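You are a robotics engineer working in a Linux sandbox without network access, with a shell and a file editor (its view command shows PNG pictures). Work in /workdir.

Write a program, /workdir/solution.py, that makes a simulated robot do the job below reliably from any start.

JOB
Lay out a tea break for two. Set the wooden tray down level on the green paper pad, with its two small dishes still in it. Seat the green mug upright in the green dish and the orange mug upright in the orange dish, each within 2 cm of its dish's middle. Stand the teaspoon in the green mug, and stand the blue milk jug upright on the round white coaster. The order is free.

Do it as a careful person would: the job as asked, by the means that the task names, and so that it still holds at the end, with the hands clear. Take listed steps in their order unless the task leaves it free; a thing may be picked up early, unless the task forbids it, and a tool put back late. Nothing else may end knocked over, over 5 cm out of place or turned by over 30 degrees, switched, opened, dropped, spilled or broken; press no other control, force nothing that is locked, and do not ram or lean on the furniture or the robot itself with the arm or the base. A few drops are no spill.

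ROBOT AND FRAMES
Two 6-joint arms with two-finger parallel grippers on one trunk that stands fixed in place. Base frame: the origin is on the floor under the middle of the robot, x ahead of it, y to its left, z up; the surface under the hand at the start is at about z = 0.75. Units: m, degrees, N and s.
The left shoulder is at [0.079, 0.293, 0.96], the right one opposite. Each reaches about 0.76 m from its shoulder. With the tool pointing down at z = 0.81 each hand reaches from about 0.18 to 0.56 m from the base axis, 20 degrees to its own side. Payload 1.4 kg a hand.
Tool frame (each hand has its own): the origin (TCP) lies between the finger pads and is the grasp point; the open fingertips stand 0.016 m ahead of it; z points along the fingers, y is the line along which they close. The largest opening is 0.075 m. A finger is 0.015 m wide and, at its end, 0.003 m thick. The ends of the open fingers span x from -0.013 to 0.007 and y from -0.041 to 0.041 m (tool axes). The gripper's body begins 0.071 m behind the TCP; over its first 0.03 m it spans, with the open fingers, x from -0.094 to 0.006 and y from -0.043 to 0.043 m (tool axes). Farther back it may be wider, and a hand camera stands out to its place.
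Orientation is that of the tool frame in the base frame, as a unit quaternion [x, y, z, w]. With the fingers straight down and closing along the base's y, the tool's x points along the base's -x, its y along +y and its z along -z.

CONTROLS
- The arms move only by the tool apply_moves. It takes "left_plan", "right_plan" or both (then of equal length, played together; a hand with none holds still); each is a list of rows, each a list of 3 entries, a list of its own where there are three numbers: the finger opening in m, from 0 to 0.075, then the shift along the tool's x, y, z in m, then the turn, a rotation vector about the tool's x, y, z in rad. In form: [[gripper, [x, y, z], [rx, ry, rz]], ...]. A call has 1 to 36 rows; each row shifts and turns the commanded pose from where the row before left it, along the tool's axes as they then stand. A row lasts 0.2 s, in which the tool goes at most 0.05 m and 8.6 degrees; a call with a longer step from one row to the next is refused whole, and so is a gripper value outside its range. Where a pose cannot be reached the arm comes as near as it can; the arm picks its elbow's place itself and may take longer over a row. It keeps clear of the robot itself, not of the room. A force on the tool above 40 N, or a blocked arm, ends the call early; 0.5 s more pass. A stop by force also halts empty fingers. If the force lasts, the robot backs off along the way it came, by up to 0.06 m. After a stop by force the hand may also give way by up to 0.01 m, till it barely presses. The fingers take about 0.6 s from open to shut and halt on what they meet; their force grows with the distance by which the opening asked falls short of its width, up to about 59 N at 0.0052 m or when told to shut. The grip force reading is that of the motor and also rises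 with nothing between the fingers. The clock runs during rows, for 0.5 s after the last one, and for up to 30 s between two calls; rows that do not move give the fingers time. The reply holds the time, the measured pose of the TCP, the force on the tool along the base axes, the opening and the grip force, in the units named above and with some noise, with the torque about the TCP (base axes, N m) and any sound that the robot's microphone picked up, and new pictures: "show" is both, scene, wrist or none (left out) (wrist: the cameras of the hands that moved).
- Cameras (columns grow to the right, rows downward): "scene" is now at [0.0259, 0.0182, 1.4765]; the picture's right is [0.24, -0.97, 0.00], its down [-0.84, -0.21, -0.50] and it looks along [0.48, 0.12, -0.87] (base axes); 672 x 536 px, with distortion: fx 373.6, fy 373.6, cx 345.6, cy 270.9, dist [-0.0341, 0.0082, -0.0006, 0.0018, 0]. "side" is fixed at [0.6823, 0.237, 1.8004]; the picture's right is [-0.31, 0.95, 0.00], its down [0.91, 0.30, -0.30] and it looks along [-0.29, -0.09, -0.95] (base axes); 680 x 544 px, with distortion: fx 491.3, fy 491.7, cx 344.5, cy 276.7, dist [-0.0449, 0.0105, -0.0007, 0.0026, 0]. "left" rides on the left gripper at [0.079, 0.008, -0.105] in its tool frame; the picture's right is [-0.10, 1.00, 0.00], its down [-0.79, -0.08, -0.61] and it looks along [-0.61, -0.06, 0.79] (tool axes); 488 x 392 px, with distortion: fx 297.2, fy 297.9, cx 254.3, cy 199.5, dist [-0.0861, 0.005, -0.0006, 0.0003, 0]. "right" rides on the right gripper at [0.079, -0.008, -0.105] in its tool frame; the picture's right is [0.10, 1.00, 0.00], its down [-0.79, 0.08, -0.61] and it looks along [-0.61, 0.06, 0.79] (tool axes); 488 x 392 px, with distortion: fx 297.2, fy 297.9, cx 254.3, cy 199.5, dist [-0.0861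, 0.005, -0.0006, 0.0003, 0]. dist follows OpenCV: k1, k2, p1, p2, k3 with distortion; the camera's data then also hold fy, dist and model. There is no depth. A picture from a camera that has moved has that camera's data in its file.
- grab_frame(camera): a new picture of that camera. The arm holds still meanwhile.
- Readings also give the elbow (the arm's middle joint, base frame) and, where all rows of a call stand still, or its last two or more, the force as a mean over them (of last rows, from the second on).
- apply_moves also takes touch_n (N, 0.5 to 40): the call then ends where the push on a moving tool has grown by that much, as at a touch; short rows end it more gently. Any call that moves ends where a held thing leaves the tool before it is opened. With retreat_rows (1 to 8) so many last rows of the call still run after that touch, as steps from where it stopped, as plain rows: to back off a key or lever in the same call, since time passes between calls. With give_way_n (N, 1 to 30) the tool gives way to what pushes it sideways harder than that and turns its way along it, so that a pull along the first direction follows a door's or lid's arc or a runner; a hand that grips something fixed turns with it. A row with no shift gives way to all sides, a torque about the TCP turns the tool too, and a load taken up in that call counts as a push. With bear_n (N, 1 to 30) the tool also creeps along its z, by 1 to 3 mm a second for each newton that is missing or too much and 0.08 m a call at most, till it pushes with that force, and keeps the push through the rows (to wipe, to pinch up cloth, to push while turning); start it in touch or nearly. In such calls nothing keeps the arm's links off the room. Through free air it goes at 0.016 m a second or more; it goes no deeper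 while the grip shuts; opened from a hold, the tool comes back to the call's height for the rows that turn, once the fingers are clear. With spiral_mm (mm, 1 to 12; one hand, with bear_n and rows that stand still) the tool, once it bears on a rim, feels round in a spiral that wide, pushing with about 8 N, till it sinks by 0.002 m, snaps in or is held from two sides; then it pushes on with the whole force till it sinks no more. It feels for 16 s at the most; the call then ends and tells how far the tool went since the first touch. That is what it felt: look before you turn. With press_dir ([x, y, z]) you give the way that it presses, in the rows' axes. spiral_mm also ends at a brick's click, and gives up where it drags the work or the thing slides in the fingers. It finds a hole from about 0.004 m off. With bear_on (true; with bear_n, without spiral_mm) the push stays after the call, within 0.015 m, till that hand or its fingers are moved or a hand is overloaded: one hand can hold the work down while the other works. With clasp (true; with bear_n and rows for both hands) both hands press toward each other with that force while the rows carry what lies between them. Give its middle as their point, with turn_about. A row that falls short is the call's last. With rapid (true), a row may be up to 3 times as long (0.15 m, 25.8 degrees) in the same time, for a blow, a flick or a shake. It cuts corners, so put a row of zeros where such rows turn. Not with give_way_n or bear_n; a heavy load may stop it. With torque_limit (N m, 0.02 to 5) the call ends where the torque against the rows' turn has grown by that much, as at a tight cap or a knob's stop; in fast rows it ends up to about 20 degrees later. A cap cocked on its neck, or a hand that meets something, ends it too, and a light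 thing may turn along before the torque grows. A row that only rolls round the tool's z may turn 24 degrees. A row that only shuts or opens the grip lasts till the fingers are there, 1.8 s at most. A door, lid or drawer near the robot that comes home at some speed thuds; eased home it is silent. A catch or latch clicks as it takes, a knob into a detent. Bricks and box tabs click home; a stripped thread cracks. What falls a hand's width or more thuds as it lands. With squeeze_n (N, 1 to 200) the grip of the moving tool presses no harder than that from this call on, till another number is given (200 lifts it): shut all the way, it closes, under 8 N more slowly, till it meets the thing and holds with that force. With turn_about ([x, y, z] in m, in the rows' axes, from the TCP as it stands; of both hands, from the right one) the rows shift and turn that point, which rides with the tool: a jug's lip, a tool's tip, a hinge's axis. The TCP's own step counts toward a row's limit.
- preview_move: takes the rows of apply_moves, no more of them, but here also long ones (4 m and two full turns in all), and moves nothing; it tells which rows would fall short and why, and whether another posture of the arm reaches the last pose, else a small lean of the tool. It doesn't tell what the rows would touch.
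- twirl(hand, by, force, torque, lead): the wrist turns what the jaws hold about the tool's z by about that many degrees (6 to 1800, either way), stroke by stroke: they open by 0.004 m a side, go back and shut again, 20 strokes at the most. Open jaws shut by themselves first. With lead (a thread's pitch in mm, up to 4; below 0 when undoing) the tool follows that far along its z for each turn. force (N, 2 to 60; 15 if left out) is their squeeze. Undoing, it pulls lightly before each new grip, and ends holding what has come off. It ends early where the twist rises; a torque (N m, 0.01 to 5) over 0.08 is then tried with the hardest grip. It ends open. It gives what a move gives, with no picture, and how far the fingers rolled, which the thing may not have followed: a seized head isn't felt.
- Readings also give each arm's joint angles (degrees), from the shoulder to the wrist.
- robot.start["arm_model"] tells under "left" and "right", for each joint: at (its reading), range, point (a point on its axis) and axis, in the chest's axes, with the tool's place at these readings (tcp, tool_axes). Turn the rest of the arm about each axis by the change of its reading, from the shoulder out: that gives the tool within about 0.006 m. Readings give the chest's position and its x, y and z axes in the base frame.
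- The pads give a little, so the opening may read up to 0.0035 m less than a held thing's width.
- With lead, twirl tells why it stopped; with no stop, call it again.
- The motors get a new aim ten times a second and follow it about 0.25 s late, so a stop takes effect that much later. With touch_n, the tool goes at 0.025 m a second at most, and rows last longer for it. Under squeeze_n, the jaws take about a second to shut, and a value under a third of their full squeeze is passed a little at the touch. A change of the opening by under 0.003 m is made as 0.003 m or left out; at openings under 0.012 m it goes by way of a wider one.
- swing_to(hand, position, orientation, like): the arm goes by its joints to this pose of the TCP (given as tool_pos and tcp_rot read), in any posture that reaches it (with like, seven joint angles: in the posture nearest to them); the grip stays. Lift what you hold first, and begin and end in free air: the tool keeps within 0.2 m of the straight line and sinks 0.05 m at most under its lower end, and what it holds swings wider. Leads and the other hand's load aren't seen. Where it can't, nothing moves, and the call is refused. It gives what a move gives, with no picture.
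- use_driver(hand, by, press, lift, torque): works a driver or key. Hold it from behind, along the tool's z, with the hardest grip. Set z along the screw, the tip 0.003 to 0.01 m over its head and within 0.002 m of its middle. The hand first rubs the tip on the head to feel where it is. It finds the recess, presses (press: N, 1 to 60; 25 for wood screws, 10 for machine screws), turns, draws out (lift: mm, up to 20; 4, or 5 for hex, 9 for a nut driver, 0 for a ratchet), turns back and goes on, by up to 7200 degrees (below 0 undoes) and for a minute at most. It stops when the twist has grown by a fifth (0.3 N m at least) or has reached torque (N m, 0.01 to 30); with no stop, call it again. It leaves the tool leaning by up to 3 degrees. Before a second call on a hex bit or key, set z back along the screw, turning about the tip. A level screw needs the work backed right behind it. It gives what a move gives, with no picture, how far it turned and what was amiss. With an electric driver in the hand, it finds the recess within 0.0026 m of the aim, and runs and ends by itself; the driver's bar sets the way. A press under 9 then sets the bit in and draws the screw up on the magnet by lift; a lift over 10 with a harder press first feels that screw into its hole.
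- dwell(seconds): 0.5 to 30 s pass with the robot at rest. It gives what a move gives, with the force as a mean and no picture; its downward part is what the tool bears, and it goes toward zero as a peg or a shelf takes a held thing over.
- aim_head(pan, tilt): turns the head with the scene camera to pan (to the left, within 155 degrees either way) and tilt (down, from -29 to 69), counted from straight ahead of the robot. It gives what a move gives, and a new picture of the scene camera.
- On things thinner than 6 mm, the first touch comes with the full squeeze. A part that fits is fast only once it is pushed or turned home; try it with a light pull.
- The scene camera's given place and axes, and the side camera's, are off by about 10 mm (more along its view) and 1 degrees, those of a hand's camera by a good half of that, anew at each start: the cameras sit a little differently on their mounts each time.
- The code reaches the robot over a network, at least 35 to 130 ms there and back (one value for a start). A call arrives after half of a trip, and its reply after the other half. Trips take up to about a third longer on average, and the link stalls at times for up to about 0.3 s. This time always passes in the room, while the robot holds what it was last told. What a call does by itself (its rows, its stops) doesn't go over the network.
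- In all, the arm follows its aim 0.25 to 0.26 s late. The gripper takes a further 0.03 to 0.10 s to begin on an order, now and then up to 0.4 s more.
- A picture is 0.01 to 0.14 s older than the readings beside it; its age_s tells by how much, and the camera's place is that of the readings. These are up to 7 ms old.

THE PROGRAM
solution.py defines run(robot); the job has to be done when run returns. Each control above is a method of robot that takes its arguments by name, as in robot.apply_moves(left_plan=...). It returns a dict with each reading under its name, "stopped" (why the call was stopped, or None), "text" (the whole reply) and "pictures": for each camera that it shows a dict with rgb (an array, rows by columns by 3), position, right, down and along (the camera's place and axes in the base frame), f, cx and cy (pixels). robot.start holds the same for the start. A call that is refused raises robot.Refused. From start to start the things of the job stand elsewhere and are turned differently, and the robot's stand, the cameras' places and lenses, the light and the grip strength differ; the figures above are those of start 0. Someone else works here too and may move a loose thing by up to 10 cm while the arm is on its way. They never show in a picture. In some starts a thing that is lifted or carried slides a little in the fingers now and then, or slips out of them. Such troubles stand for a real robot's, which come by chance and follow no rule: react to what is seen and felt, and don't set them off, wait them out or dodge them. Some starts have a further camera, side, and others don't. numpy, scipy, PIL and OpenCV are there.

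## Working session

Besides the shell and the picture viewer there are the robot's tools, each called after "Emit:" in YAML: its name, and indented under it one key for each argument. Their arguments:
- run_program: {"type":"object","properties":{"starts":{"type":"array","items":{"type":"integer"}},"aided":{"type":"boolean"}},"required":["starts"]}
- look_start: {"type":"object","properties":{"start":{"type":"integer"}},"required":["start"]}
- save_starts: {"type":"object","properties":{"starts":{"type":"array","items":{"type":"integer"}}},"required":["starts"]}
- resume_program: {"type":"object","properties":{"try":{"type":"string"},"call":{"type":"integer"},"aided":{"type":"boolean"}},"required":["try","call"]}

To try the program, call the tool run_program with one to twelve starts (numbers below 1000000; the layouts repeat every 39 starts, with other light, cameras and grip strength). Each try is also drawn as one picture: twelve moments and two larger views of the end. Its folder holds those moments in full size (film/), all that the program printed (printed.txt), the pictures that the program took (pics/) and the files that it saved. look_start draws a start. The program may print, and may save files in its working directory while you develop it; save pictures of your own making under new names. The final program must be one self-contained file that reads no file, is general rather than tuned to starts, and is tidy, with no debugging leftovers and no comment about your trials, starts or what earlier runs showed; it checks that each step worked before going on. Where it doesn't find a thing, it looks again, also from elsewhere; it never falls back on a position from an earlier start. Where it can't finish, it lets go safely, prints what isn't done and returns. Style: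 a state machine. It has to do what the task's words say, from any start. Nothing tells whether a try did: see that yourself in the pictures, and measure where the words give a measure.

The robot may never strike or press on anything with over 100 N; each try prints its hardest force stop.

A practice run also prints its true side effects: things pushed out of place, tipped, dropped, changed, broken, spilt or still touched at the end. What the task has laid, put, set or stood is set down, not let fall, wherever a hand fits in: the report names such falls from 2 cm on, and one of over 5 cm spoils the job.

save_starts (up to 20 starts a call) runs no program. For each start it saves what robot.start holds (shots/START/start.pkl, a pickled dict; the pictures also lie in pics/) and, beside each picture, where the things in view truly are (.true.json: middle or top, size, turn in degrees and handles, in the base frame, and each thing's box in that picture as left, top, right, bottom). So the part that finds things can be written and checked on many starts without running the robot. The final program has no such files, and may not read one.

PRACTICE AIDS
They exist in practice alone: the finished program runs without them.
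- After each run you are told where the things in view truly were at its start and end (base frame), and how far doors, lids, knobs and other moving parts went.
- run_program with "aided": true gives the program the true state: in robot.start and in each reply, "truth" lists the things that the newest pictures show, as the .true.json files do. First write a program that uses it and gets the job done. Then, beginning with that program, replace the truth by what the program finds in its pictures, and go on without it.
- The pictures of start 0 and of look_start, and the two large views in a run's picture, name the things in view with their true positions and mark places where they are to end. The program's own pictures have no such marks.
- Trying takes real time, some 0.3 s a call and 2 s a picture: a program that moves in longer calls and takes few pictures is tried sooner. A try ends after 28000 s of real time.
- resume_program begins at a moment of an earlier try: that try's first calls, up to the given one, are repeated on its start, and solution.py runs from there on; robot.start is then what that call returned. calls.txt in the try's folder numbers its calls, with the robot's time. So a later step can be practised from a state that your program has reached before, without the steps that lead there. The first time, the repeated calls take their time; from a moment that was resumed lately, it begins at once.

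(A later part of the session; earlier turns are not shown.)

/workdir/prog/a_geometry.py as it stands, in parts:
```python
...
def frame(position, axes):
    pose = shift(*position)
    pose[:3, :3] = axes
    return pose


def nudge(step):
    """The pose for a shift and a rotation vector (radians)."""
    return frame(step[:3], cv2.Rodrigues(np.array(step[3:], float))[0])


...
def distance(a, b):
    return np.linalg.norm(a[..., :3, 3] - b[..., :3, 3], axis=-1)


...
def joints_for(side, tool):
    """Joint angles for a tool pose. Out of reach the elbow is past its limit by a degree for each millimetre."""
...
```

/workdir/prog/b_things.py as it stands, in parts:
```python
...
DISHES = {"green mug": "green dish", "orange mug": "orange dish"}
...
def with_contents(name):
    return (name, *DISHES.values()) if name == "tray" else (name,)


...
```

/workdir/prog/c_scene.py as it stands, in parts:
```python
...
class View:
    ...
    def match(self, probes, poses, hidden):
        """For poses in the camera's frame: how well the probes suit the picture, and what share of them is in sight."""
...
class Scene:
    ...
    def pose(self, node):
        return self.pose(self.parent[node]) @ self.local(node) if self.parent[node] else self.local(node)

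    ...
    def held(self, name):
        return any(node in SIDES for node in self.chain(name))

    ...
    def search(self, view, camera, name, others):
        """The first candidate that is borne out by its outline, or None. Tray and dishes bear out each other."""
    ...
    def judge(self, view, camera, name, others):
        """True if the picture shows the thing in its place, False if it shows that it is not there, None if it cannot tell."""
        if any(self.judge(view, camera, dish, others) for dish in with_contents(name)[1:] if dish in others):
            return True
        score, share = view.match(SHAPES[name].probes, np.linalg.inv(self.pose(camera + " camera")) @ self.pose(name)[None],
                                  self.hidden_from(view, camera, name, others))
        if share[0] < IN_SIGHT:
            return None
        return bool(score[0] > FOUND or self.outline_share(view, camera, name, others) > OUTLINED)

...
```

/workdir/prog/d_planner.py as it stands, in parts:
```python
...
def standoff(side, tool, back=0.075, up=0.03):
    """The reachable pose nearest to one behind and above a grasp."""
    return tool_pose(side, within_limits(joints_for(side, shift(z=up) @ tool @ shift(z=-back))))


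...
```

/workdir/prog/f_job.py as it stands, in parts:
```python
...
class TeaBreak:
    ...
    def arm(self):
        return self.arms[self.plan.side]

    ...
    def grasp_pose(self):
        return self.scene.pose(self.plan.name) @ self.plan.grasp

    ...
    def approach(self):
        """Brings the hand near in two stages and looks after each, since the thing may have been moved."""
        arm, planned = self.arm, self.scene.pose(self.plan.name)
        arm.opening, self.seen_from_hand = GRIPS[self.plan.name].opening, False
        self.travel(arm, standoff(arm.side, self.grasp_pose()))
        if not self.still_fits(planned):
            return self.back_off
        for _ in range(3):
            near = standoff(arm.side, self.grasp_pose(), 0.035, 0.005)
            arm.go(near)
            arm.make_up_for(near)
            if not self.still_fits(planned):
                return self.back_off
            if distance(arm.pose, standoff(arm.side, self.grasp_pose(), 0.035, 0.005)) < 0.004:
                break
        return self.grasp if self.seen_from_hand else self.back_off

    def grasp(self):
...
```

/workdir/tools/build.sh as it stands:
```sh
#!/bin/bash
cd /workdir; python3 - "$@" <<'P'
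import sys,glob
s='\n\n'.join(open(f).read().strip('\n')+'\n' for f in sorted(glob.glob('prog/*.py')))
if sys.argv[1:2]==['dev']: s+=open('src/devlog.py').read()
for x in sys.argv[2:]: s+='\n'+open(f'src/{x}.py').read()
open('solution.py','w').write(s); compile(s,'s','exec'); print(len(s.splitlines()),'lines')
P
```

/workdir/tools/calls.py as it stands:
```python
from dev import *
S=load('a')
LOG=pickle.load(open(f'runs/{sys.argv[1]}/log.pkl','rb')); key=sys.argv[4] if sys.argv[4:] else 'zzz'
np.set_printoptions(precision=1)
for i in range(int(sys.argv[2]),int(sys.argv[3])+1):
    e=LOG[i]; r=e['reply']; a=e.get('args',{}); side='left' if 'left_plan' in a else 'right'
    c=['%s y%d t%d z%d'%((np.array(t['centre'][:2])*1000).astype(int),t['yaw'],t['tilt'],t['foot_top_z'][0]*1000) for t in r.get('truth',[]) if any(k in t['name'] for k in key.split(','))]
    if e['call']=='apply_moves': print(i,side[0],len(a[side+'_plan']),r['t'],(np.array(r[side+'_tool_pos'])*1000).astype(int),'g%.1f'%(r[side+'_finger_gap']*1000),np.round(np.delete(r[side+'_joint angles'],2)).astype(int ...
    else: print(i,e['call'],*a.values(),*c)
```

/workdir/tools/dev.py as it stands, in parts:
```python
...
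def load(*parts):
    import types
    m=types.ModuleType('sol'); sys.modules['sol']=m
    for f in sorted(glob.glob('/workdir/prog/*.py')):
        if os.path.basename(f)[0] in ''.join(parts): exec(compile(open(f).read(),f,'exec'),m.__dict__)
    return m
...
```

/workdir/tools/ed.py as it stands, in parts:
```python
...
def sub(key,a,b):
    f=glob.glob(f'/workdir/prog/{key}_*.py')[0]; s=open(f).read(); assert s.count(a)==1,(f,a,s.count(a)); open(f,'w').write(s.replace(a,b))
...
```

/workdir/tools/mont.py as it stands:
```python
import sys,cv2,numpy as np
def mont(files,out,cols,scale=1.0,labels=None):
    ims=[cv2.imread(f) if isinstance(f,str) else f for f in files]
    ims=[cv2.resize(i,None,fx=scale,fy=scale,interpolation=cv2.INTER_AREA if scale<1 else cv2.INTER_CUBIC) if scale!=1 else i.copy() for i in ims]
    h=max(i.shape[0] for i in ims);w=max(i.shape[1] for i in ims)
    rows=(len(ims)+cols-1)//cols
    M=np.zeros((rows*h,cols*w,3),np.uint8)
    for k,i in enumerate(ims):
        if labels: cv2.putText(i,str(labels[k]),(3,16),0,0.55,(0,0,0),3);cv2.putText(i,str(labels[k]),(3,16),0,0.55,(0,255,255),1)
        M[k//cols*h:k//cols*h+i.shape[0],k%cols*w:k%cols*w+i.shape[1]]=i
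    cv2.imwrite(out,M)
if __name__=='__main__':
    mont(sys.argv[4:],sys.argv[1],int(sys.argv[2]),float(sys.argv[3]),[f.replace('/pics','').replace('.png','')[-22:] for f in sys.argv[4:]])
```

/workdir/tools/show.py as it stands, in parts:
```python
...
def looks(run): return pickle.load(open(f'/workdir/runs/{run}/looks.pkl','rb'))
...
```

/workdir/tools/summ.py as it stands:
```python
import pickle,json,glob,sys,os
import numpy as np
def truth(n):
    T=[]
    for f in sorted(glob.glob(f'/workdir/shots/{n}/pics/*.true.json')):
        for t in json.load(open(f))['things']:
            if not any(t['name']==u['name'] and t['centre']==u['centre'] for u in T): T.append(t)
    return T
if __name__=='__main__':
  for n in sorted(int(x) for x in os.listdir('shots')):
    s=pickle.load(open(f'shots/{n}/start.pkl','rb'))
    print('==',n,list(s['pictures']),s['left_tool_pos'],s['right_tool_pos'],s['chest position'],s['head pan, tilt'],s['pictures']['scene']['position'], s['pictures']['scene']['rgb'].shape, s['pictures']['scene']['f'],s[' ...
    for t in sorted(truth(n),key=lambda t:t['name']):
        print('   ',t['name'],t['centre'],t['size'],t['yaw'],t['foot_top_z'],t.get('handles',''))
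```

```bash
cd /workdir && python3 tools/calls.py 014_start22 4 16 tray,jug 2>&1 | cut -c1-300; cat tools/dev.py; cat > /tmp/a.py <<'E'
import sys; sys.path.insert(0,'tools')
from dev import *
LOG=pickle.load(open('runs/014_start22/log.pkl','rb'))
for i in (5,7,9,11,13):
    e=LOG[i]
    if 'left_plan' in e.get('args',{}):
        p=np.array([r[1]+r[2] for r in e['args']['left_plan']]); print(i,len(p),np.round(p.sum(0)*[1e3,1e3,1e3,57,57,57],1)); print(e['reply']['text'][:600])
E
python3 /tmp/a.py; ls runs/014_start22/film
```

```text
4 aim_head 6.4 55 [650  74] y-90 t0 z750 [554 370] y82 t0 z750
5 l 25 22.5 [551 128 873] g30.7 [ 18  64  29  80  71 -71] F [2 0 1] [650  74] y-90 t0 z750 [554 370] y82 t0 z750
6 grab_frame left [650  74] y-90 t0 z750 [554 370] y82 t0 z750
7 l 13 26.4 [567  80 812] g30.7 [ 22  75  23  73  70 -72] F [ 8 -3 -1] [650  74] y-90 t0 z750 [554 370] y82 t0 z750
8 grab_frame left [650  74] y-90 t0 z750 [554 370] y82 t0 z750
9 l 8 29.2 [570  82 824] g30.7 [ 21  73  24  73  70 -73] F [ 8 -3 -2] [650  74] y-90 t0 z750 [554 370] y82 t0 z750
10 grab_frame left [650  74] y-90 t0 z750 [554 370] y82 t0 z750
11 l 8 32.0 [558  86 798] g30.7 [ 21  76  25  73  70 -72] F [-32  12  -4] [650  74] y-90 t0 z750 [554 370] y82 t0 z750
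12 grab_frame left [650  74] y-90 t0 z750 [554 370] y82 t0 z750
13 l 10 33.4 [551  87 786] g30.5 [ 21  77  23  75  70 -72] F [ 9 -5  0] [650  74] y-90 t0 z750 [554 370] y82 t0 z750
14 l 4 34.8 [552  87 784] g30.7 [ 21  77  24  74  70 -72] F [ 9 -4 -2] [650  74] y-90 t0 z750 [554 370] y82 t0 z750
15 l 3 36.1 [552  87 784] g30.7 [ 21  77  24  74  70 -72] F [ 9 -4 -2] [650  74] y-90 t0 z750 [554 370] y82 t0 z750
16 l 13 39.3 [570  95 861] g30.7 [ 20  69  24  76  70 -74] F [-28   9 -10] [650  74] y-90 t0 z750 [554 370] y82 t0 z750
import sys,pickle,json,glob,os,time
sys.path[:0]=['/workdir/tools']
import numpy as np,cv2
from mont import mont
from summ import truth
np.set_printoptions(precision=4,suppress=True,linewidth=200)
def load(*parts):
    import types
    m=types.ModuleType('sol'); sys.modules['sol']=m
    for f in sorted(glob.glob('/workdir/prog/*.py')):
        if os.path.basename(f)[0] in ''.join(parts): exec(compile(open(f).read(),f,'exec'),m.__dict__)
    return m
def true_poses(S,T,prev=None):
    """truth list -> {name: pose}; mugs and dishes are told apart by side (or by nearness to prev)."""
    out={}; tr=[t for t in T if 'tray' in t['name']]; ty=tr[0]['yaw']+90 if tr else 0
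    for keys,nm,off,dy in ((('green mug','orange mug'),'mug',.0187,0),(('green dish','orange dish'),'dish',0,90),(('jug',),'jug',.0185,0),(('pad',),'pad',0,0),(('tray',),'tray',0,90),(('coaster',),'coaster',0,0),(('spoon',),'teaspoon',-.048,0)):
        c=sorted([t for t in T if nm in t['name']],key=lambda t:-(S.turn('z',-ty)[:3,:3]@t['centre'])[1])
        P=[S.shift(*t['centre'][:2],t['foot_top_z'][0])@S.turn('z',t['yaw']+dy)@S.shift(-off) for t in c]
        if prev and len(keys)==2:
            if len(P)==1: keys=[min(keys,key=lambda k:S.distance(prev[k],P[0]))]
            elif len(P)==2 and sum(S.distance(prev[k],p) for k,p in zip(keys,P))>sum(S.distance(prev[k],p) for k,p in zip(keys,P[::-1])): P=P[::-1]
        out.update(zip(keys,P))
    return out
def draw(S,sc,pic,camera,scale=1,names=None):
    v=S.View(pic); im=cv2.resize(pic['rgb'][...,::-1].copy(),None,fx=scale,fy=scale,interpolation=cv2.INTER_CUBIC)
    L=sc.layers(camera,names or sc.known()); layer,behind,X,n=v.trace(L,3)
    for a,l in zip(v.pixels(X),layer):
        cv2.circle(im,tuple(np.round((a+.5)*scale-.5).astype(int)),0 if scale<1.5 else 1,(0,0,255) if L[l-1][0] in sc.missing else (255,0,255),-1)
    return im
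def errs(S,sc,W):
    out={}
    for k in sc.known():
        if k in W:
            T=sc.pose(k); dy=S.wrap(S.yaw_of(T)-S.yaw_of(W[k]))
            if k in('tray','pad'): dy=(dy+90)%180-90
            if 'dish' in k or k=='coaster': dy=0
            out[k]=np.r_[(T-W[k])[:3,3]*1000,dy]
    return out
5 25 [-424.6 -248.6  260.7   30.3   -4.8  130.9]
t: 22.5
left_tool_pos: [0.5514, 0.1289, 0.8738]
left_tcp_rot: [0.694, 0.699, -0.121, 0.125]
left_wrist_force: [2.0, 0.3, 0.8]
left_mean force: [2.58, -0.53, 0.48]
left_moment: [0.01, -0.05, 0.02]
left_finger_gap: 0.0307
left_gripper_force: 0.1
left_joint angles: [17.6, 64.4, 0.0, 29.2, 79.9, 71.1, -70.9]
left_elbow: [0.306, 0.2219, 1.0739]
right_tool_pos: [0.2502, -0.5198, 1.0183]
right_tcp_rot: [0.381, 0.921, -0.034, 0.077]
right_wrist_force: [-1.8, 2.9, -2.0]
right_mean force: [-1.56, 2.73, -1.56]
right_moment: [-0.02, 0.0, -0.04]
right_finger_gap: 0.075
right_gripper_force: 0.0
right_joint 
7 13 [-25.6  21.6  70.8  -2.5  -2.2   6.4]
t: 26.4
left_tool_pos: [0.5678, 0.0801, 0.8127]
left_tcp_rot: [0.726, 0.66, -0.121, 0.148]
left_wrist_force: [7.7, -2.7, -1.3]
left_mean force: [-5.69, 2.71, -0.41]
left_moment: [0.02, 0.08, 0.04]
left_finger_gap: 0.0307
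left_gripper_force: 0.1
left_joint angles: [21.6, 74.9, 0.0, 22.6, 72.9, 70.1, -72.2]
left_elbow: [0.3159, 0.1989, 1.0291]
right_tool_pos: [0.2502, -0.5199, 1.0183]
right_tcp_rot: [0.381, 0.921, -0.034, 0.077]
right_wrist_force: [-1.8, 2.8, -1.7]
right_mean force: [-1.35, 2.63, -1.9]
right_moment: [-0.07, 0.03, -0.04]
right_finger_gap: 0.075
right_gripper_force: 0.1
right_join
9 8 [ -0.6   4.9 -16.2  -1.2  -0.2   0.2]
t: 29.2
left_tool_pos: [0.5705, 0.0825, 0.8245]
left_tcp_rot: [0.727, 0.658, -0.116, 0.156]
left_wrist_force: [7.7, -2.9, -1.7]
left_mean force: [8.33, -3.16, -0.92]
left_moment: [0.03, 0.07, 0.03]
left_finger_gap: 0.0307
left_gripper_force: 0.0
left_joint angles: [21.3, 73.1, 0.0, 23.7, 72.7, 70.0, -72.6]
left_elbow: [0.3141, 0.2009, 1.037]
right_tool_pos: [0.2502, -0.52, 1.0183]
right_tcp_rot: [0.381, 0.921, -0.034, 0.077]
right_wrist_force: [-1.6, 3.1, -1.1]
right_mean force: [-1.29, 2.35, -1.82]
right_moment: [-0.04, 0.0, 0.0]
right_finger_gap: 0.075
right_gripper_force: 0.0
right_joint an
11 8 [ 4.1 -1.9 16.1  0.8 -0.  -0.9]
t: 32.0
left_tool_pos: [0.5583, 0.0868, 0.798]
left_tcp_rot: [0.723, 0.667, -0.132, 0.125]
left_wrist_force: [-32.0, 12.0, -4.4]
left_mean force: [-24.38, 9.0, -4.27]
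left_moment: [0.03, -0.09, 0.03]
left_finger_gap: 0.0307
left_gripper_force: 0.1
left_joint angles: [21.3, 75.5, 0.0, 24.6, 73.4, 70.0, -72.2]
left_elbow: [0.3169, 0.2002, 1.0261]
right_tool_pos: [0.2503, -0.52, 1.0184]
right_tcp_rot: [0.381, 0.92, -0.034, 0.078]
right_wrist_force: [-1.8, 1.8, -1.6]
right_mean force: [-1.17, 2.14, -1.89]
right_moment: [-0.05, 0.03, -0.01]
right_finger_gap: 0.075
right_gripper_force: 0.0
right_joi
13 10 [ 4.3 -4.6 42.5  1.2  0.8 -0.1]
t: 33.4
left_tool_pos: [0.5517, 0.0879, 0.7865]
left_tcp_rot: [0.722, 0.668, -0.14, 0.109]
left_wrist_force: [8.6, -4.7, 0.2]
left_moment: [0.06, 0.1, -0.02]
left_finger_gap: 0.0305
left_gripper_force: 0.2
left_joint angles: [21.4, 77.4, 0.0, 23.2, 74.9, 70.0, -72.2]
left_elbow: [0.318, 0.1991, 1.018]
right_tool_pos: [0.2504, -0.5199, 1.0184]
right_tcp_rot: [0.381, 0.921, -0.035, 0.077]
right_wrist_force: [-0.5, 0.1, 0.1]
right_moment: [0.01, 0.0, 0.0]
right_finger_gap: 0.075
right_gripper_force: 0.1
right_joint angles: [-48.8, 5.3, 0.0, 89.4, 75.6, 89.6, -3.8]
right_elbow: [0.089, -0.3331, 1.
00_0s.png
01_22s.png
02_59s.png
03_87s.png
04_115s.png
05_141s.png
06_188s.png
07_221s.png
08_288s.png
09_327s.png
10_405s.png
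11_406s.png
```

```bash
cd /workdir && cat > tools/aims.py <<'E'
# aims.py RUN a b : commanded against reached joints;  aims.py stat : elbow statistics
from dev import *
S=load('a')
np.set_printoptions(precision=1,sign=' ')
from scipy.spatial.transform import Rotation as R
def reading(r,s): return S.frame(r[s+'_tool_pos'],R.from_quat(r[s+'_tcp_rot']).as_matrix())
def walk(run):
    LOG=pickle.load(open(f'runs/{run}/log.pkl','rb')); aim={s:reading(LOG[0]['reply'],s) for s in S.SIDES}
    for i,e in enumerate(LOG):
        if e['call']!='apply_moves': continue
        a,r=e['args'],e['reply']; s='left' if 'left_plan' in a else 'right'
        for row in a[s+'_plan']: aim[s]=aim[s]@S.nudge(np.r_[row[1],row[2]])
        yield i,s,S.joints_for(s,aim[s]),S.joints_for(s,reading(r,s)),np.array(r[s+'_wrist_force']),r['stopped']
        if r['stopped']: aim[s]=reading(r,s)
if __name__=='__main__':
  if sys.argv[1]=='stat':
    rows=[(c[2],g[2],np.linalg.norm(f)) for run in sorted(os.listdir('runs')) if run>='009' for i,s,c,g,f,st in walk(run) if c[2]<32 and not st]
    rows=np.array(rows)
    for lo in range(14,32,2):
        m=(rows[:,0]>=lo)&(rows[:,0]<lo+2)
        if m.any(): print(lo,m.sum(),'reached',np.percentile(rows[m,1],[0,10,50,90,100]),'force',np.percentile(rows[m,2],[50,90,100]))
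  else:
    for i,s,c,g,f,st in walk(sys.argv[1]):
        if int(sys.argv[2])<=i<=int(sys.argv[3]): print(i,s[0],'cmd',c,'got-cmd',g-c,'F',f,'STOP' if st else '')
E
export OMP_NUM_THREADS=1; python3 tools/aims.py 014_start22 5 33; python3 tools/aims.py stat; python3 - <<'E'
import sys; sys.path.insert(0,'/workdir/tools')
from dev import *
L=pickle.load(open('/workdir/runs/014_start22/looks.pkl','rb'))
for k in (1,2,3,4,5,7,10,13,40):
    a=L[k]['after']; print(k,np.round(np.degrees(a['mean'][a['slot']['left joints']]),1),np.round(a['mean'][a['slot']['left']]*[1e3,1e3,1e3,57,57,57],1))
E
```

```text
5 l cmd [-17.8  66.   26.   82.2  19.3  71.3] got-cmd [ 0.2 -1.9  3.8 -2.8 -0.3 -0.4] F [ 2.   0.3  0.8] 
7 l cmd [-21.8  75.3  20.9  73.4  20.   72.4] got-cmd [ 0.2 -0.3  1.6 -0.4 -0.1 -0.3] F [ 7.7 -2.7 -1.3] 
9 l cmd [-21.2  74.2  19.6  74.7  20.   72.8] got-cmd [-0.1 -1.3  4.4 -2.2 -0.1 -0.2] F [ 7.7 -2.9 -1.7] 
11 l cmd [-21.3  76.3  18.6  73.9  20.2  72. ] got-cmd [ 0.  -0.9  6.1 -0.6 -0.3  0.2] F [-32.   12.   -4.4] 
13 l cmd [-22.7  80.9  18.6  70.3  19.6  70.9] got-cmd [ 1.3 -3.5  4.7  4.5  0.3  1.3] F [ 8.6 -4.7  0.2] STOP
14 l cmd [-21.5  77.4  23.2  74.9  20.   72.2] got-cmd [ 0.   0.2  0.1 -0.5  0.1  0. ] F [ 8.6 -3.6 -2.5] 
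15 l cmd [-21.5  77.4  23.2  74.9  20.   72.2] got-cmd [ 0.   0.2  0.  -0.4  0.1  0. ] F [ 9.3 -3.8 -2.4] 
16 l cmd [-19.8  70.6  18.9  84.1  20.   73.9] got-cmd [-0.2 -2.1  5.6 -8.6 -0.1 -0.5] F [-27.8   9.1 -10.3] 
17 l cmd [ 48.5   5.8  88.1  72.5   2.8   8.3] got-cmd [ 1.2 -1.4  2.7 -2.2  2.3  1.3] F [-1.4 -2.6 -2.1] 
19 l cmd [-16.8  65.3  28.8  73.2  30.4  76.3] got-cmd [ 0.3 -2.8  2.4 -2.1 -0.2 -0.1] F [-9.9  2.9 -2.3] 
21 l cmd [-19.   69.7  34.8  62.3  29.4  73.8] got-cmd [ 0.3 -1.9  1.2 -1.6  0.4 -0. ] F [ 5.1 -0.6  0.6] 
23 l cmd [-18.5  69.9  36.3  63.9  30.1  75.4] got-cmd [-0.  -1.4 -0.3 -0.6 -0.1 -0.1] F [-3.9  1.   0.5] 
25 l cmd [-19.   69.4  36.6  62.   29.4  73.9] got-cmd [ 0.2 -0.7 -0.2 -0.8  0.5  0. ] F [ 7.2 -1.1 -0.3] 
27 l cmd [-20.9  73.3  36.7  56.9  29.1  71.6] got-cmd [ 0.3 -1.7 -0.5 -0.2  0.4  0.4] F [-6.7  2.1  0.6] 
29 l cmd [-21.2  71.3  40.4  54.4  28.8  69.6] got-cmd [ 0.1 -0.2 -0.7 -0.4  0.1  0.3] F [12.4 -3.  -0.3] 
31 l cmd [-20.6  73.   38.   56.7  29.8  71.4] got-cmd [-0.2 -2.  -0.1 -1.  -0.1 -0.4] F [-8.7  3.   1.1] 
33 l cmd [-20.6  73.   38.   56.7  29.8  71.4] got-cmd [-0.2 -1.5 -0.9 -0.1 -0.2 -0.5] F [-7.8  2.8  0.9] 
1 [0. 0. 0. 0. 0. 0.] [0. 0. 0. 0. 0. 0.]
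2 [ 2.   0.2  0.4  4.  -1.3 -2.6] [ 1.2 -1.1 -0.1 -0.7 -0.6  0. ]
3 [ 1.7  0.5  0.2  3.8 -1.4 -3.7] [ 0.8 -3.1 -1.4 -1.3 -0.5  0.1]
4 [ 1.6  0.5  0.3  4.  -1.4 -3.7] [ 0.7 -3.1 -1.1 -1.  -0.4  0. ]
5 [ 1.6  0.5  0.3  3.9 -1.5 -3.7] [ 0.8 -3.1 -0.9 -1.  -0.4  0. ]
7 [ 1.8  0.4  0.2  3.6 -1.  -3.5] [-0.6  0.1 -2.5 -0.8 -0.2  0.2]
10 [ 1.8  0.4  0.2  3.7 -1.  -3.4] [-0.4 -0.1 -1.6 -0.6 -0.   0.1]
13 [ 1.8  0.4  0.2  3.7 -0.9 -3.4] [-0.8 -0.2 -1.4 -0.6 -0.1  0.2]
40 [ 1.5  0.7 -0.4  3.6 -0.7 -4.9] [-0.5  0.  -0.   0.  -0.1  0.1]Traceback (most recent call last):
  File "/workdir/tools/aims.py", line 17, in <module>
    rows=[(c[2],g[2],np.linalg.norm(f)) for run in sorted(os.listdir('runs')) if run>='009' for i,s,c,g,f,st in walk(run) if c[2]<32 and not st]
                                                                                                                ~~~~^^^^^
  File "/workdir/tools/aims.py", line 8, in walk
    LOG=pickle.load(open(f'runs/{run}/log.pkl','rb')); aim={s:reading(LOG[0]['reply'],s) for s in S.SIDES}
                    ~~~~^^^^^^^^^^^^^^^^^^^^^^^^^^^^
FileNotFoundError: [Errno 2] No such file or directory: 'runs/012_start21/log.pkl'
```

```bash
cd /workdir && export OMP_NUM_THREADS=1; sed -i "s/if run>='009' for/if run>='009' and os.path.exists(f'runs\/{run}\/log.pkl') for/" tools/aims.py; python3 tools/aims.py stat; python3 - <<'E'
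import sys; sys.path.insert(0,'/workdir/tools')
from aims import *
for run in sorted(os.listdir('runs')):
    if run>='009' and os.path.exists(f'runs/{run}/log.pkl'):
        x=[(i,s[0],round(c[2],1),round(g[2],1),round((g-c)[3],1),int(np.linalg.norm(f))) for i,s,c,g,f,st in walk(run) if c[2]<22]
        if x: print(run,*['%d%s %.1f>%.1f w%.0f F%d;'%t for t in x[:9]])
E
grep -o '"range": [^]]*]' start0/*.json 2>/dev/null | head; python3 - <<'E'
import pickle
s=pickle.load(open('/workdir/shots/22/start.pkl','rb'))
for j in s['arm_model']['left']['joints'] if 'joints' in s['arm_model']['left'] else s['arm_model']['left'].items(): print(j)
E
```

```text
18 39 reached [ 18.4  18.5  19.8  24.   24.8] force [  4.3   8.6  34.5]
20 8 reached [ 18.6  18.8  21.3  23.3  25.4] force [  6.1   9.1  11. ]
22 10 reached [ 19.2  21.   23.3  25.7  26. ] force [  5.3   9.9  10.3]
24 12 reached [ 20.5  23.4  24.8  27.1  27.8] force [  7.7  11.5  16.6]
26 11 reached [ 25.5  26.7  28.1  29.8  30.3] force [  3.5   9.1  10.3]
28 7 reached [ 26.1  27.2  30.   31.3  31.3] force [ 10.6  12.2  12.9]
30 11 reached [ 27.1  28.2  30.9  33.   33.8] force [  5.   10.3  10.8]
009_start2 123r 18.9>18.6 w0 F5; 377l 18.9>19.0 w-2 F6;
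009_start21 10r 19.2>20.3 w-0 F1; 12r 18.8>20.5 w-1 F6; 14r 18.7>19.5 w-0 F2; 16r 18.7>19.4 w-1 F2; 17r 18.7>18.7 w-0 F5; 18r 18.8>19.2 w3 F2; 19r 18.7>18.9 w2 F4; 20r 18.8>22.4 w1 F7; 21r 18.6>22.5 w0 F4;
010_start15 5r 18.9>18.9 w-4 F3; 7r 19.0>21.9 w-1 F9; 9r 20.3>21.3 w-0 F8;
010_start21 8r 18.9>18.7 w-0 F2; 10r 19.2>18.5 w1 F1; 11r 19.2>20.0 w0 F1; 12r 18.9>20.7 w-1 F2; 28r 18.9>21.8 w-1 F1; 29r 18.6>22.4 w-2 F1; 30r 18.6>19.8 w0 F4; 31r 18.6>18.4 w-1 F4; 49r 21.2>21.2 w0 F6;
010_start38 55r 20.3>18.6 w1 F4;
011_start15 176r 20.8>25.4 w-2 F11;
011_start21 8r 20.7>22.0 w0 F5; 12r 18.9>24.8 w-3 F5; 17r 18.9>24.0 w-3 F2; 19r 18.6>19.5 w-1 F6; 21r 19.5>21.7 w-0 F7; 22r 19.5>21.2 w-0 F9; 23r 18.9>20.9 w-0 F7; 163r 18.9>18.4 w-1 F3; 166r 18.9>18.5 w-1 F4;
011_start3 117r 18.9>19.0 w-0 F4;
011_start6 5l 18.9>22.3 w-4 F2;
013_start15 161r 19.0>20.6 w-4 F5;
014_start22 7l 20.9>22.5 w-0 F8; 9l 19.6>24.0 w-2 F8; 11l 18.6>24.7 w-1 F34; 13l 18.6>23.2 w4 F9; 16l 18.9>24.5 w-9 F31;
('at', [-0.28, 26.69, 0.0, 93.25, 59.52, 90.42, -0.31])
('range', [[-148.0, 173.0], [-88.0, 118.0], [0.0, 0.0], [2.0, 175.0], [-88.0, 88.0], [2.0, 178.0], [-118.0, 118.0]])
('point', [[0.06, 0.3, -0.0409], [0.08, 0.3001, 0.0], [0.08, 0.3001, 0.0], [0.1986, 0.3007, 0.2359], [0.4408, 0.3019, 0.1656], [0.481, 0.3021, 0.092], [0.4418, 0.3021, 0.0563]])
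('axis', [[0.0, 0.0, -1.0], [-0.0049, 1.0, 0.0], [0.0, 0.0, 0.0], [-0.0049, 1.0, 0.0], [-0.0049, 1.0, 0.0], [0.9999, 0.0049, 0.0095], [-0.0095, -0.0074, 0.9999]])
('slides', [False, False, False, False, False, False, False])
('tcp', [0.3991, 0.3031, -0.0751])
('tool_axes', [[-1.0, 0.0005, -0.0095], [0.0004, 1.0, 0.0074], [0.0095, 0.0074, -0.9999]])
```

```bash
cd /workdir && python3 - <<'E'
import re,glob,numpy as np
for f in sorted(glob.glob('runs/01*/notes.txt')):
    L=[l for l in open(f) if re.match('[a-z]',l)]
    for a,b in zip(L,L[1:]):
        if a.startswith('grasp'):
            o=np.array(re.search(r'off\[(.*)\]',a).group(1).split(),float)
            if np.hypot(o[0],o[1])>9 or abs(o[2]+38)>8: print(f[5:-10],re.sub(' +',' ',a.strip()),'->',b.split()[0])
E
```

```text
014_start22 grasp c12 t32 tray l [542 112 792] gap30.7 off[ 14 -22 -21 4 2 -2] -> recover
```

```bash
cd /workdir && export OMP_NUM_THREADS=1; cat tools/show.py | head -40; sed -n '/^approach.*orange/,/^search c136/p' runs/014_start11/notes.txt | cut -c1-160 | grep -v "^carry\|^set_down" | head -60; python3 tools/show.py 014_start11 48 58 65 69
```

```text
from dev import *
S=load('abc')
def scene_of(d):
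    sc=S.Scene.__new__(S.Scene); import copy; sc.__dict__=copy.deepcopy(d); sc.__dict__.setdefault("refuted",{k:[] for k in S.SHAPES}); return sc
def pic_of(L):
    p=dict(L['picture']); p['rgb']=cv2.imdecode(p['rgb'],1); return p
def looks(run): return pickle.load(open(f'/workdir/runs/{run}/looks.pkl','rb'))
if __name__=='__main__':
    ims=[];lab=[]; redo='-r' in sys.argv; raw='-n' in sys.argv
    for a in sys.argv[1:]:
        if a[0]=='-': continue
        if '_' in a: LK=looks(a); continue
        L=LK[int(a)]; p=pic_of(L); sc=scene_of(L['before' if redo else 'after'])
        if redo: print(a,sorted(sc.observe(p,L['camera'],L['wanted'])))
        im=p['rgb'][...,::-1].copy() if raw else draw(S,sc,p,L['camera'],1)
        if L['camera']=='scene' and '-f' not in sys.argv:
            c=S.View(p).pixels((np.linalg.inv(sc.pose('scene camera'))@sc.pose('tray'))[:3,3]); im=draw(S,sc,p,'scene',2.5) if not raw else cv2.resize(im,None,fx=2.5,fy=2.5)
            im=cv2.getRectSubPix(im,(488,392),tuple(c*2.5))
        ims.append(cv2.resize(im,(488,392))); lab.append(a)
    mont(ims,'out/m1.png',min(4,len(ims)),1,lab)
approach c65 t135 orange mug l [ 249  521 1018] gap27.7 cost0.2 tilt0
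  L29le om(2 -1 0 y0 t0/0) 
  L30le om(3 -1 0 y0 t0/0) 
grasp c69 t145 orange mug l [298 130 872] gap39.7 off[  0   0 -38   0   0   0]
  L31le om(2 -1 0 y0 t0/0) 
lift c72 t151 orange mug l [298 130 834] gap8.0 off[0 0 0 0 0 0]
  L32le om(3 0 5 y-4 t2/2) od?(0 -2 2 y0 t0/0) 
  L33sc om(0 1 1 y-4 t1/1) od(0 0 2 y0 t0/0) 
  L34le om(1 0 2 y-4 t1/1) od(0 0 2 y0 t0/0) 
  L35le om(1 -1 2 y-5 t0/0) od?(0 0 1 y0 t0/0) 
  L36le om(2 -1 1 y-5 t1/0) od?(0 0 1 y0 t0/0) 
let_go c82 t164 orange mug l [376 270 863] gap8.0 off[ 0 -1  0]
  L37le om(1 0 1 y-1 t0/0) 
survey c86 t170 
  L38sc om(1 0 1 y-1 t0/0) 
approach c88 t178 jug l [ 248  518 1019] gap27.7 cost0.3 tilt45
  L39le ju(-3 1 0 y0 t0/0) 
  L40le ju(-4 0 0 y0 t0/0) 
grasp c92 t186 jug l [446 553 859] gap75.0 off[ -1  -2 -37   0   0  -1]
  L41le ju(-4 0 0 y0 t0/0) 
lift c95 t192 jug l [468 540 834] gap60.4 off[0 0 0 0 0 0]
  L42le ju(-5 2 2 y-1 t0/1) co?(-2 3 0 y0 t0/0) 
  L43sc ju(-1 1 3 y-1 t0/1) co(-1 3 0 y0 t0/0) 
  L44le ju(-1 2 3 y-1 t0/1) co?(-1 3 0 y0 t0/0) 
  L45le ju(-1 2 1 y-1 t0/0) co?(-1 3 0 y0 t0/0) 
  L46le ju(-2 2 3 y-1 t1/1) co?(-1 4 0 y0 t0/0) 
let_go c105 t205 jug l [669 465 839] gap60.4 off[8 3 1]
  L47le ju(-4 6 1 y0 t1/0) 
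survey c109 t212 
  L48sc ju(-3 3 0 y0 t1/0) 
approach c111 t217 spoon* r [ 254 -522 1019] gap75.0 cost2.3 tilt39
  L49ri sp(0 3 0 y0 t0/0) 
  L50ri sp(0 3 0 y0 t0/0) 
grasp c115 t226 spoon* r [592   6 801] gap34.4 off[ -6  -1 -41   0   0   0]
  L51ri sp(0 3 0 y0 t0/0) 
lift c119 t235 spoon* r [616  17 768] gap5.5 off[0 0 0 0 0 0]
  L52ri gm?(1 -2 1 y1 t2/0) sp?(3 3 4 y3 t1/14) 
  L53sc gm(1 -2 1 y1 t2/0) sp?(-5 10 1 y3 t0/15) 
  L54ri gm?(1 -2 1 y1 t2/0) sp?(-5 10 2 y2 t2/15) 
  L55ri gm?(2 -2 1 y1 t2/0) sp?(-4 10 3 y2 t0/14) 
  L56ri gm?(2 -2 1 y1 t2/0) sp?(-4 12 2 y2 t0/14) 
let_go c130 t252 spoon* r [505  45 769] gap5.5 off[5 6 1]
  L57ri sp(-2 9 0 y0 t0/13) 
survey c134 t258 
  L58sc sp(-2 9 0 y0 t0/13) MISSING ['orange dish']
search c136 t266 
```

View /workdir/out/m1.png

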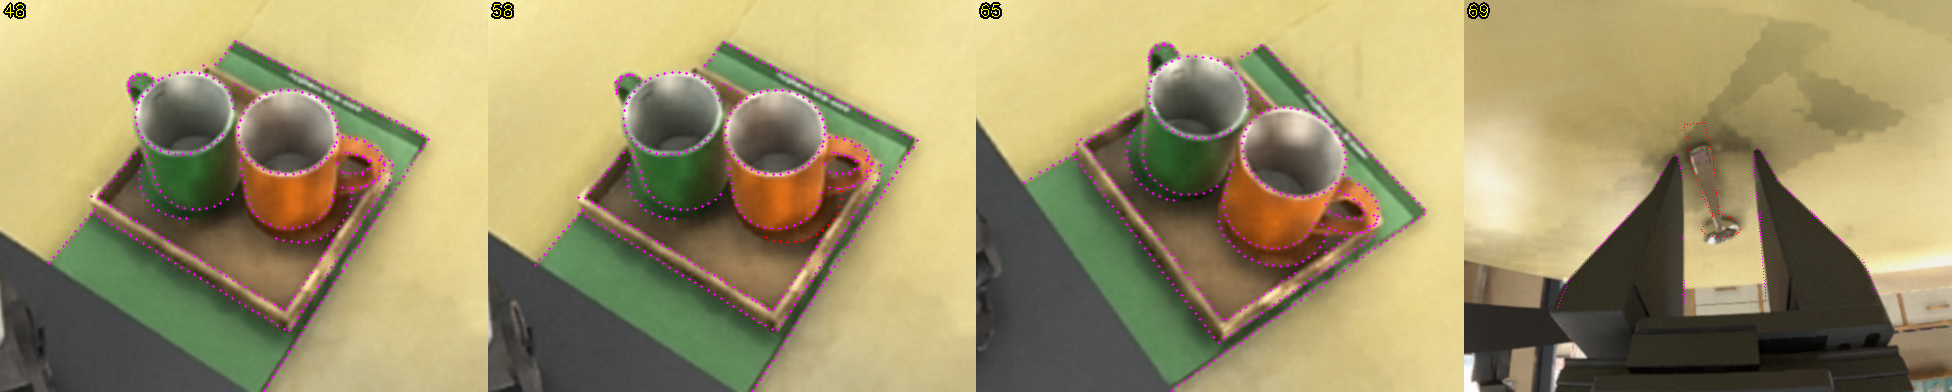

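```bash
cd /workdir && cat tools/ed.py && python3 - <<'E'
import sys; sys.path.insert(0,'tools')
from ed import *
sub('c','''        if any(self.judge(view, camera, dish, others) for dish in with_contents(name)[1:] if dish in others):
            return True
''','''        if any(self.judge(view, camera, dish, others) for dish in with_contents(name)[1:] if dish in others):
            return True
        for mug in others:
            if DISHES.get(mug) == name and not self.held(mug) and distance(self.pose(mug), self.pose(name)) < 0.03:
                return self.judge(view, camera, mug, others) or None   # the mug covers and shades its dish
''')
sub('f','''            if distance(arm.pose, standoff(arm.side, self.grasp_pose(), 0.035, 0.005)) < 0.004:
                break
        return self.grasp if self.seen_from_hand else self.back_off
''','''            off = distance(arm.pose, standoff(arm.side, self.grasp_pose(), 0.035, 0.005))
            if off < 0.004:
                break
        return self.grasp if self.seen_from_hand and off < 0.015 else self.back_off
''')
E
tools/build.sh dev
```

```text
import glob
def sub(key,a,b):
    f=glob.glob(f'/workdir/prog/{key}_*.py')[0]; s=open(f).read(); assert s.count(a)==1,(f,a,s.count(a)); open(f,'w').write(s.replace(a,b))
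def between(key,a,b,new):
    f=glob.glob(f'/workdir/prog/{key}_*.py')[0]; s=open(f).read(); i=s.index(a); j=s.index(b,i+1); open(f,'w').write(s[:i]+new+s[j:])
1641 lines
```

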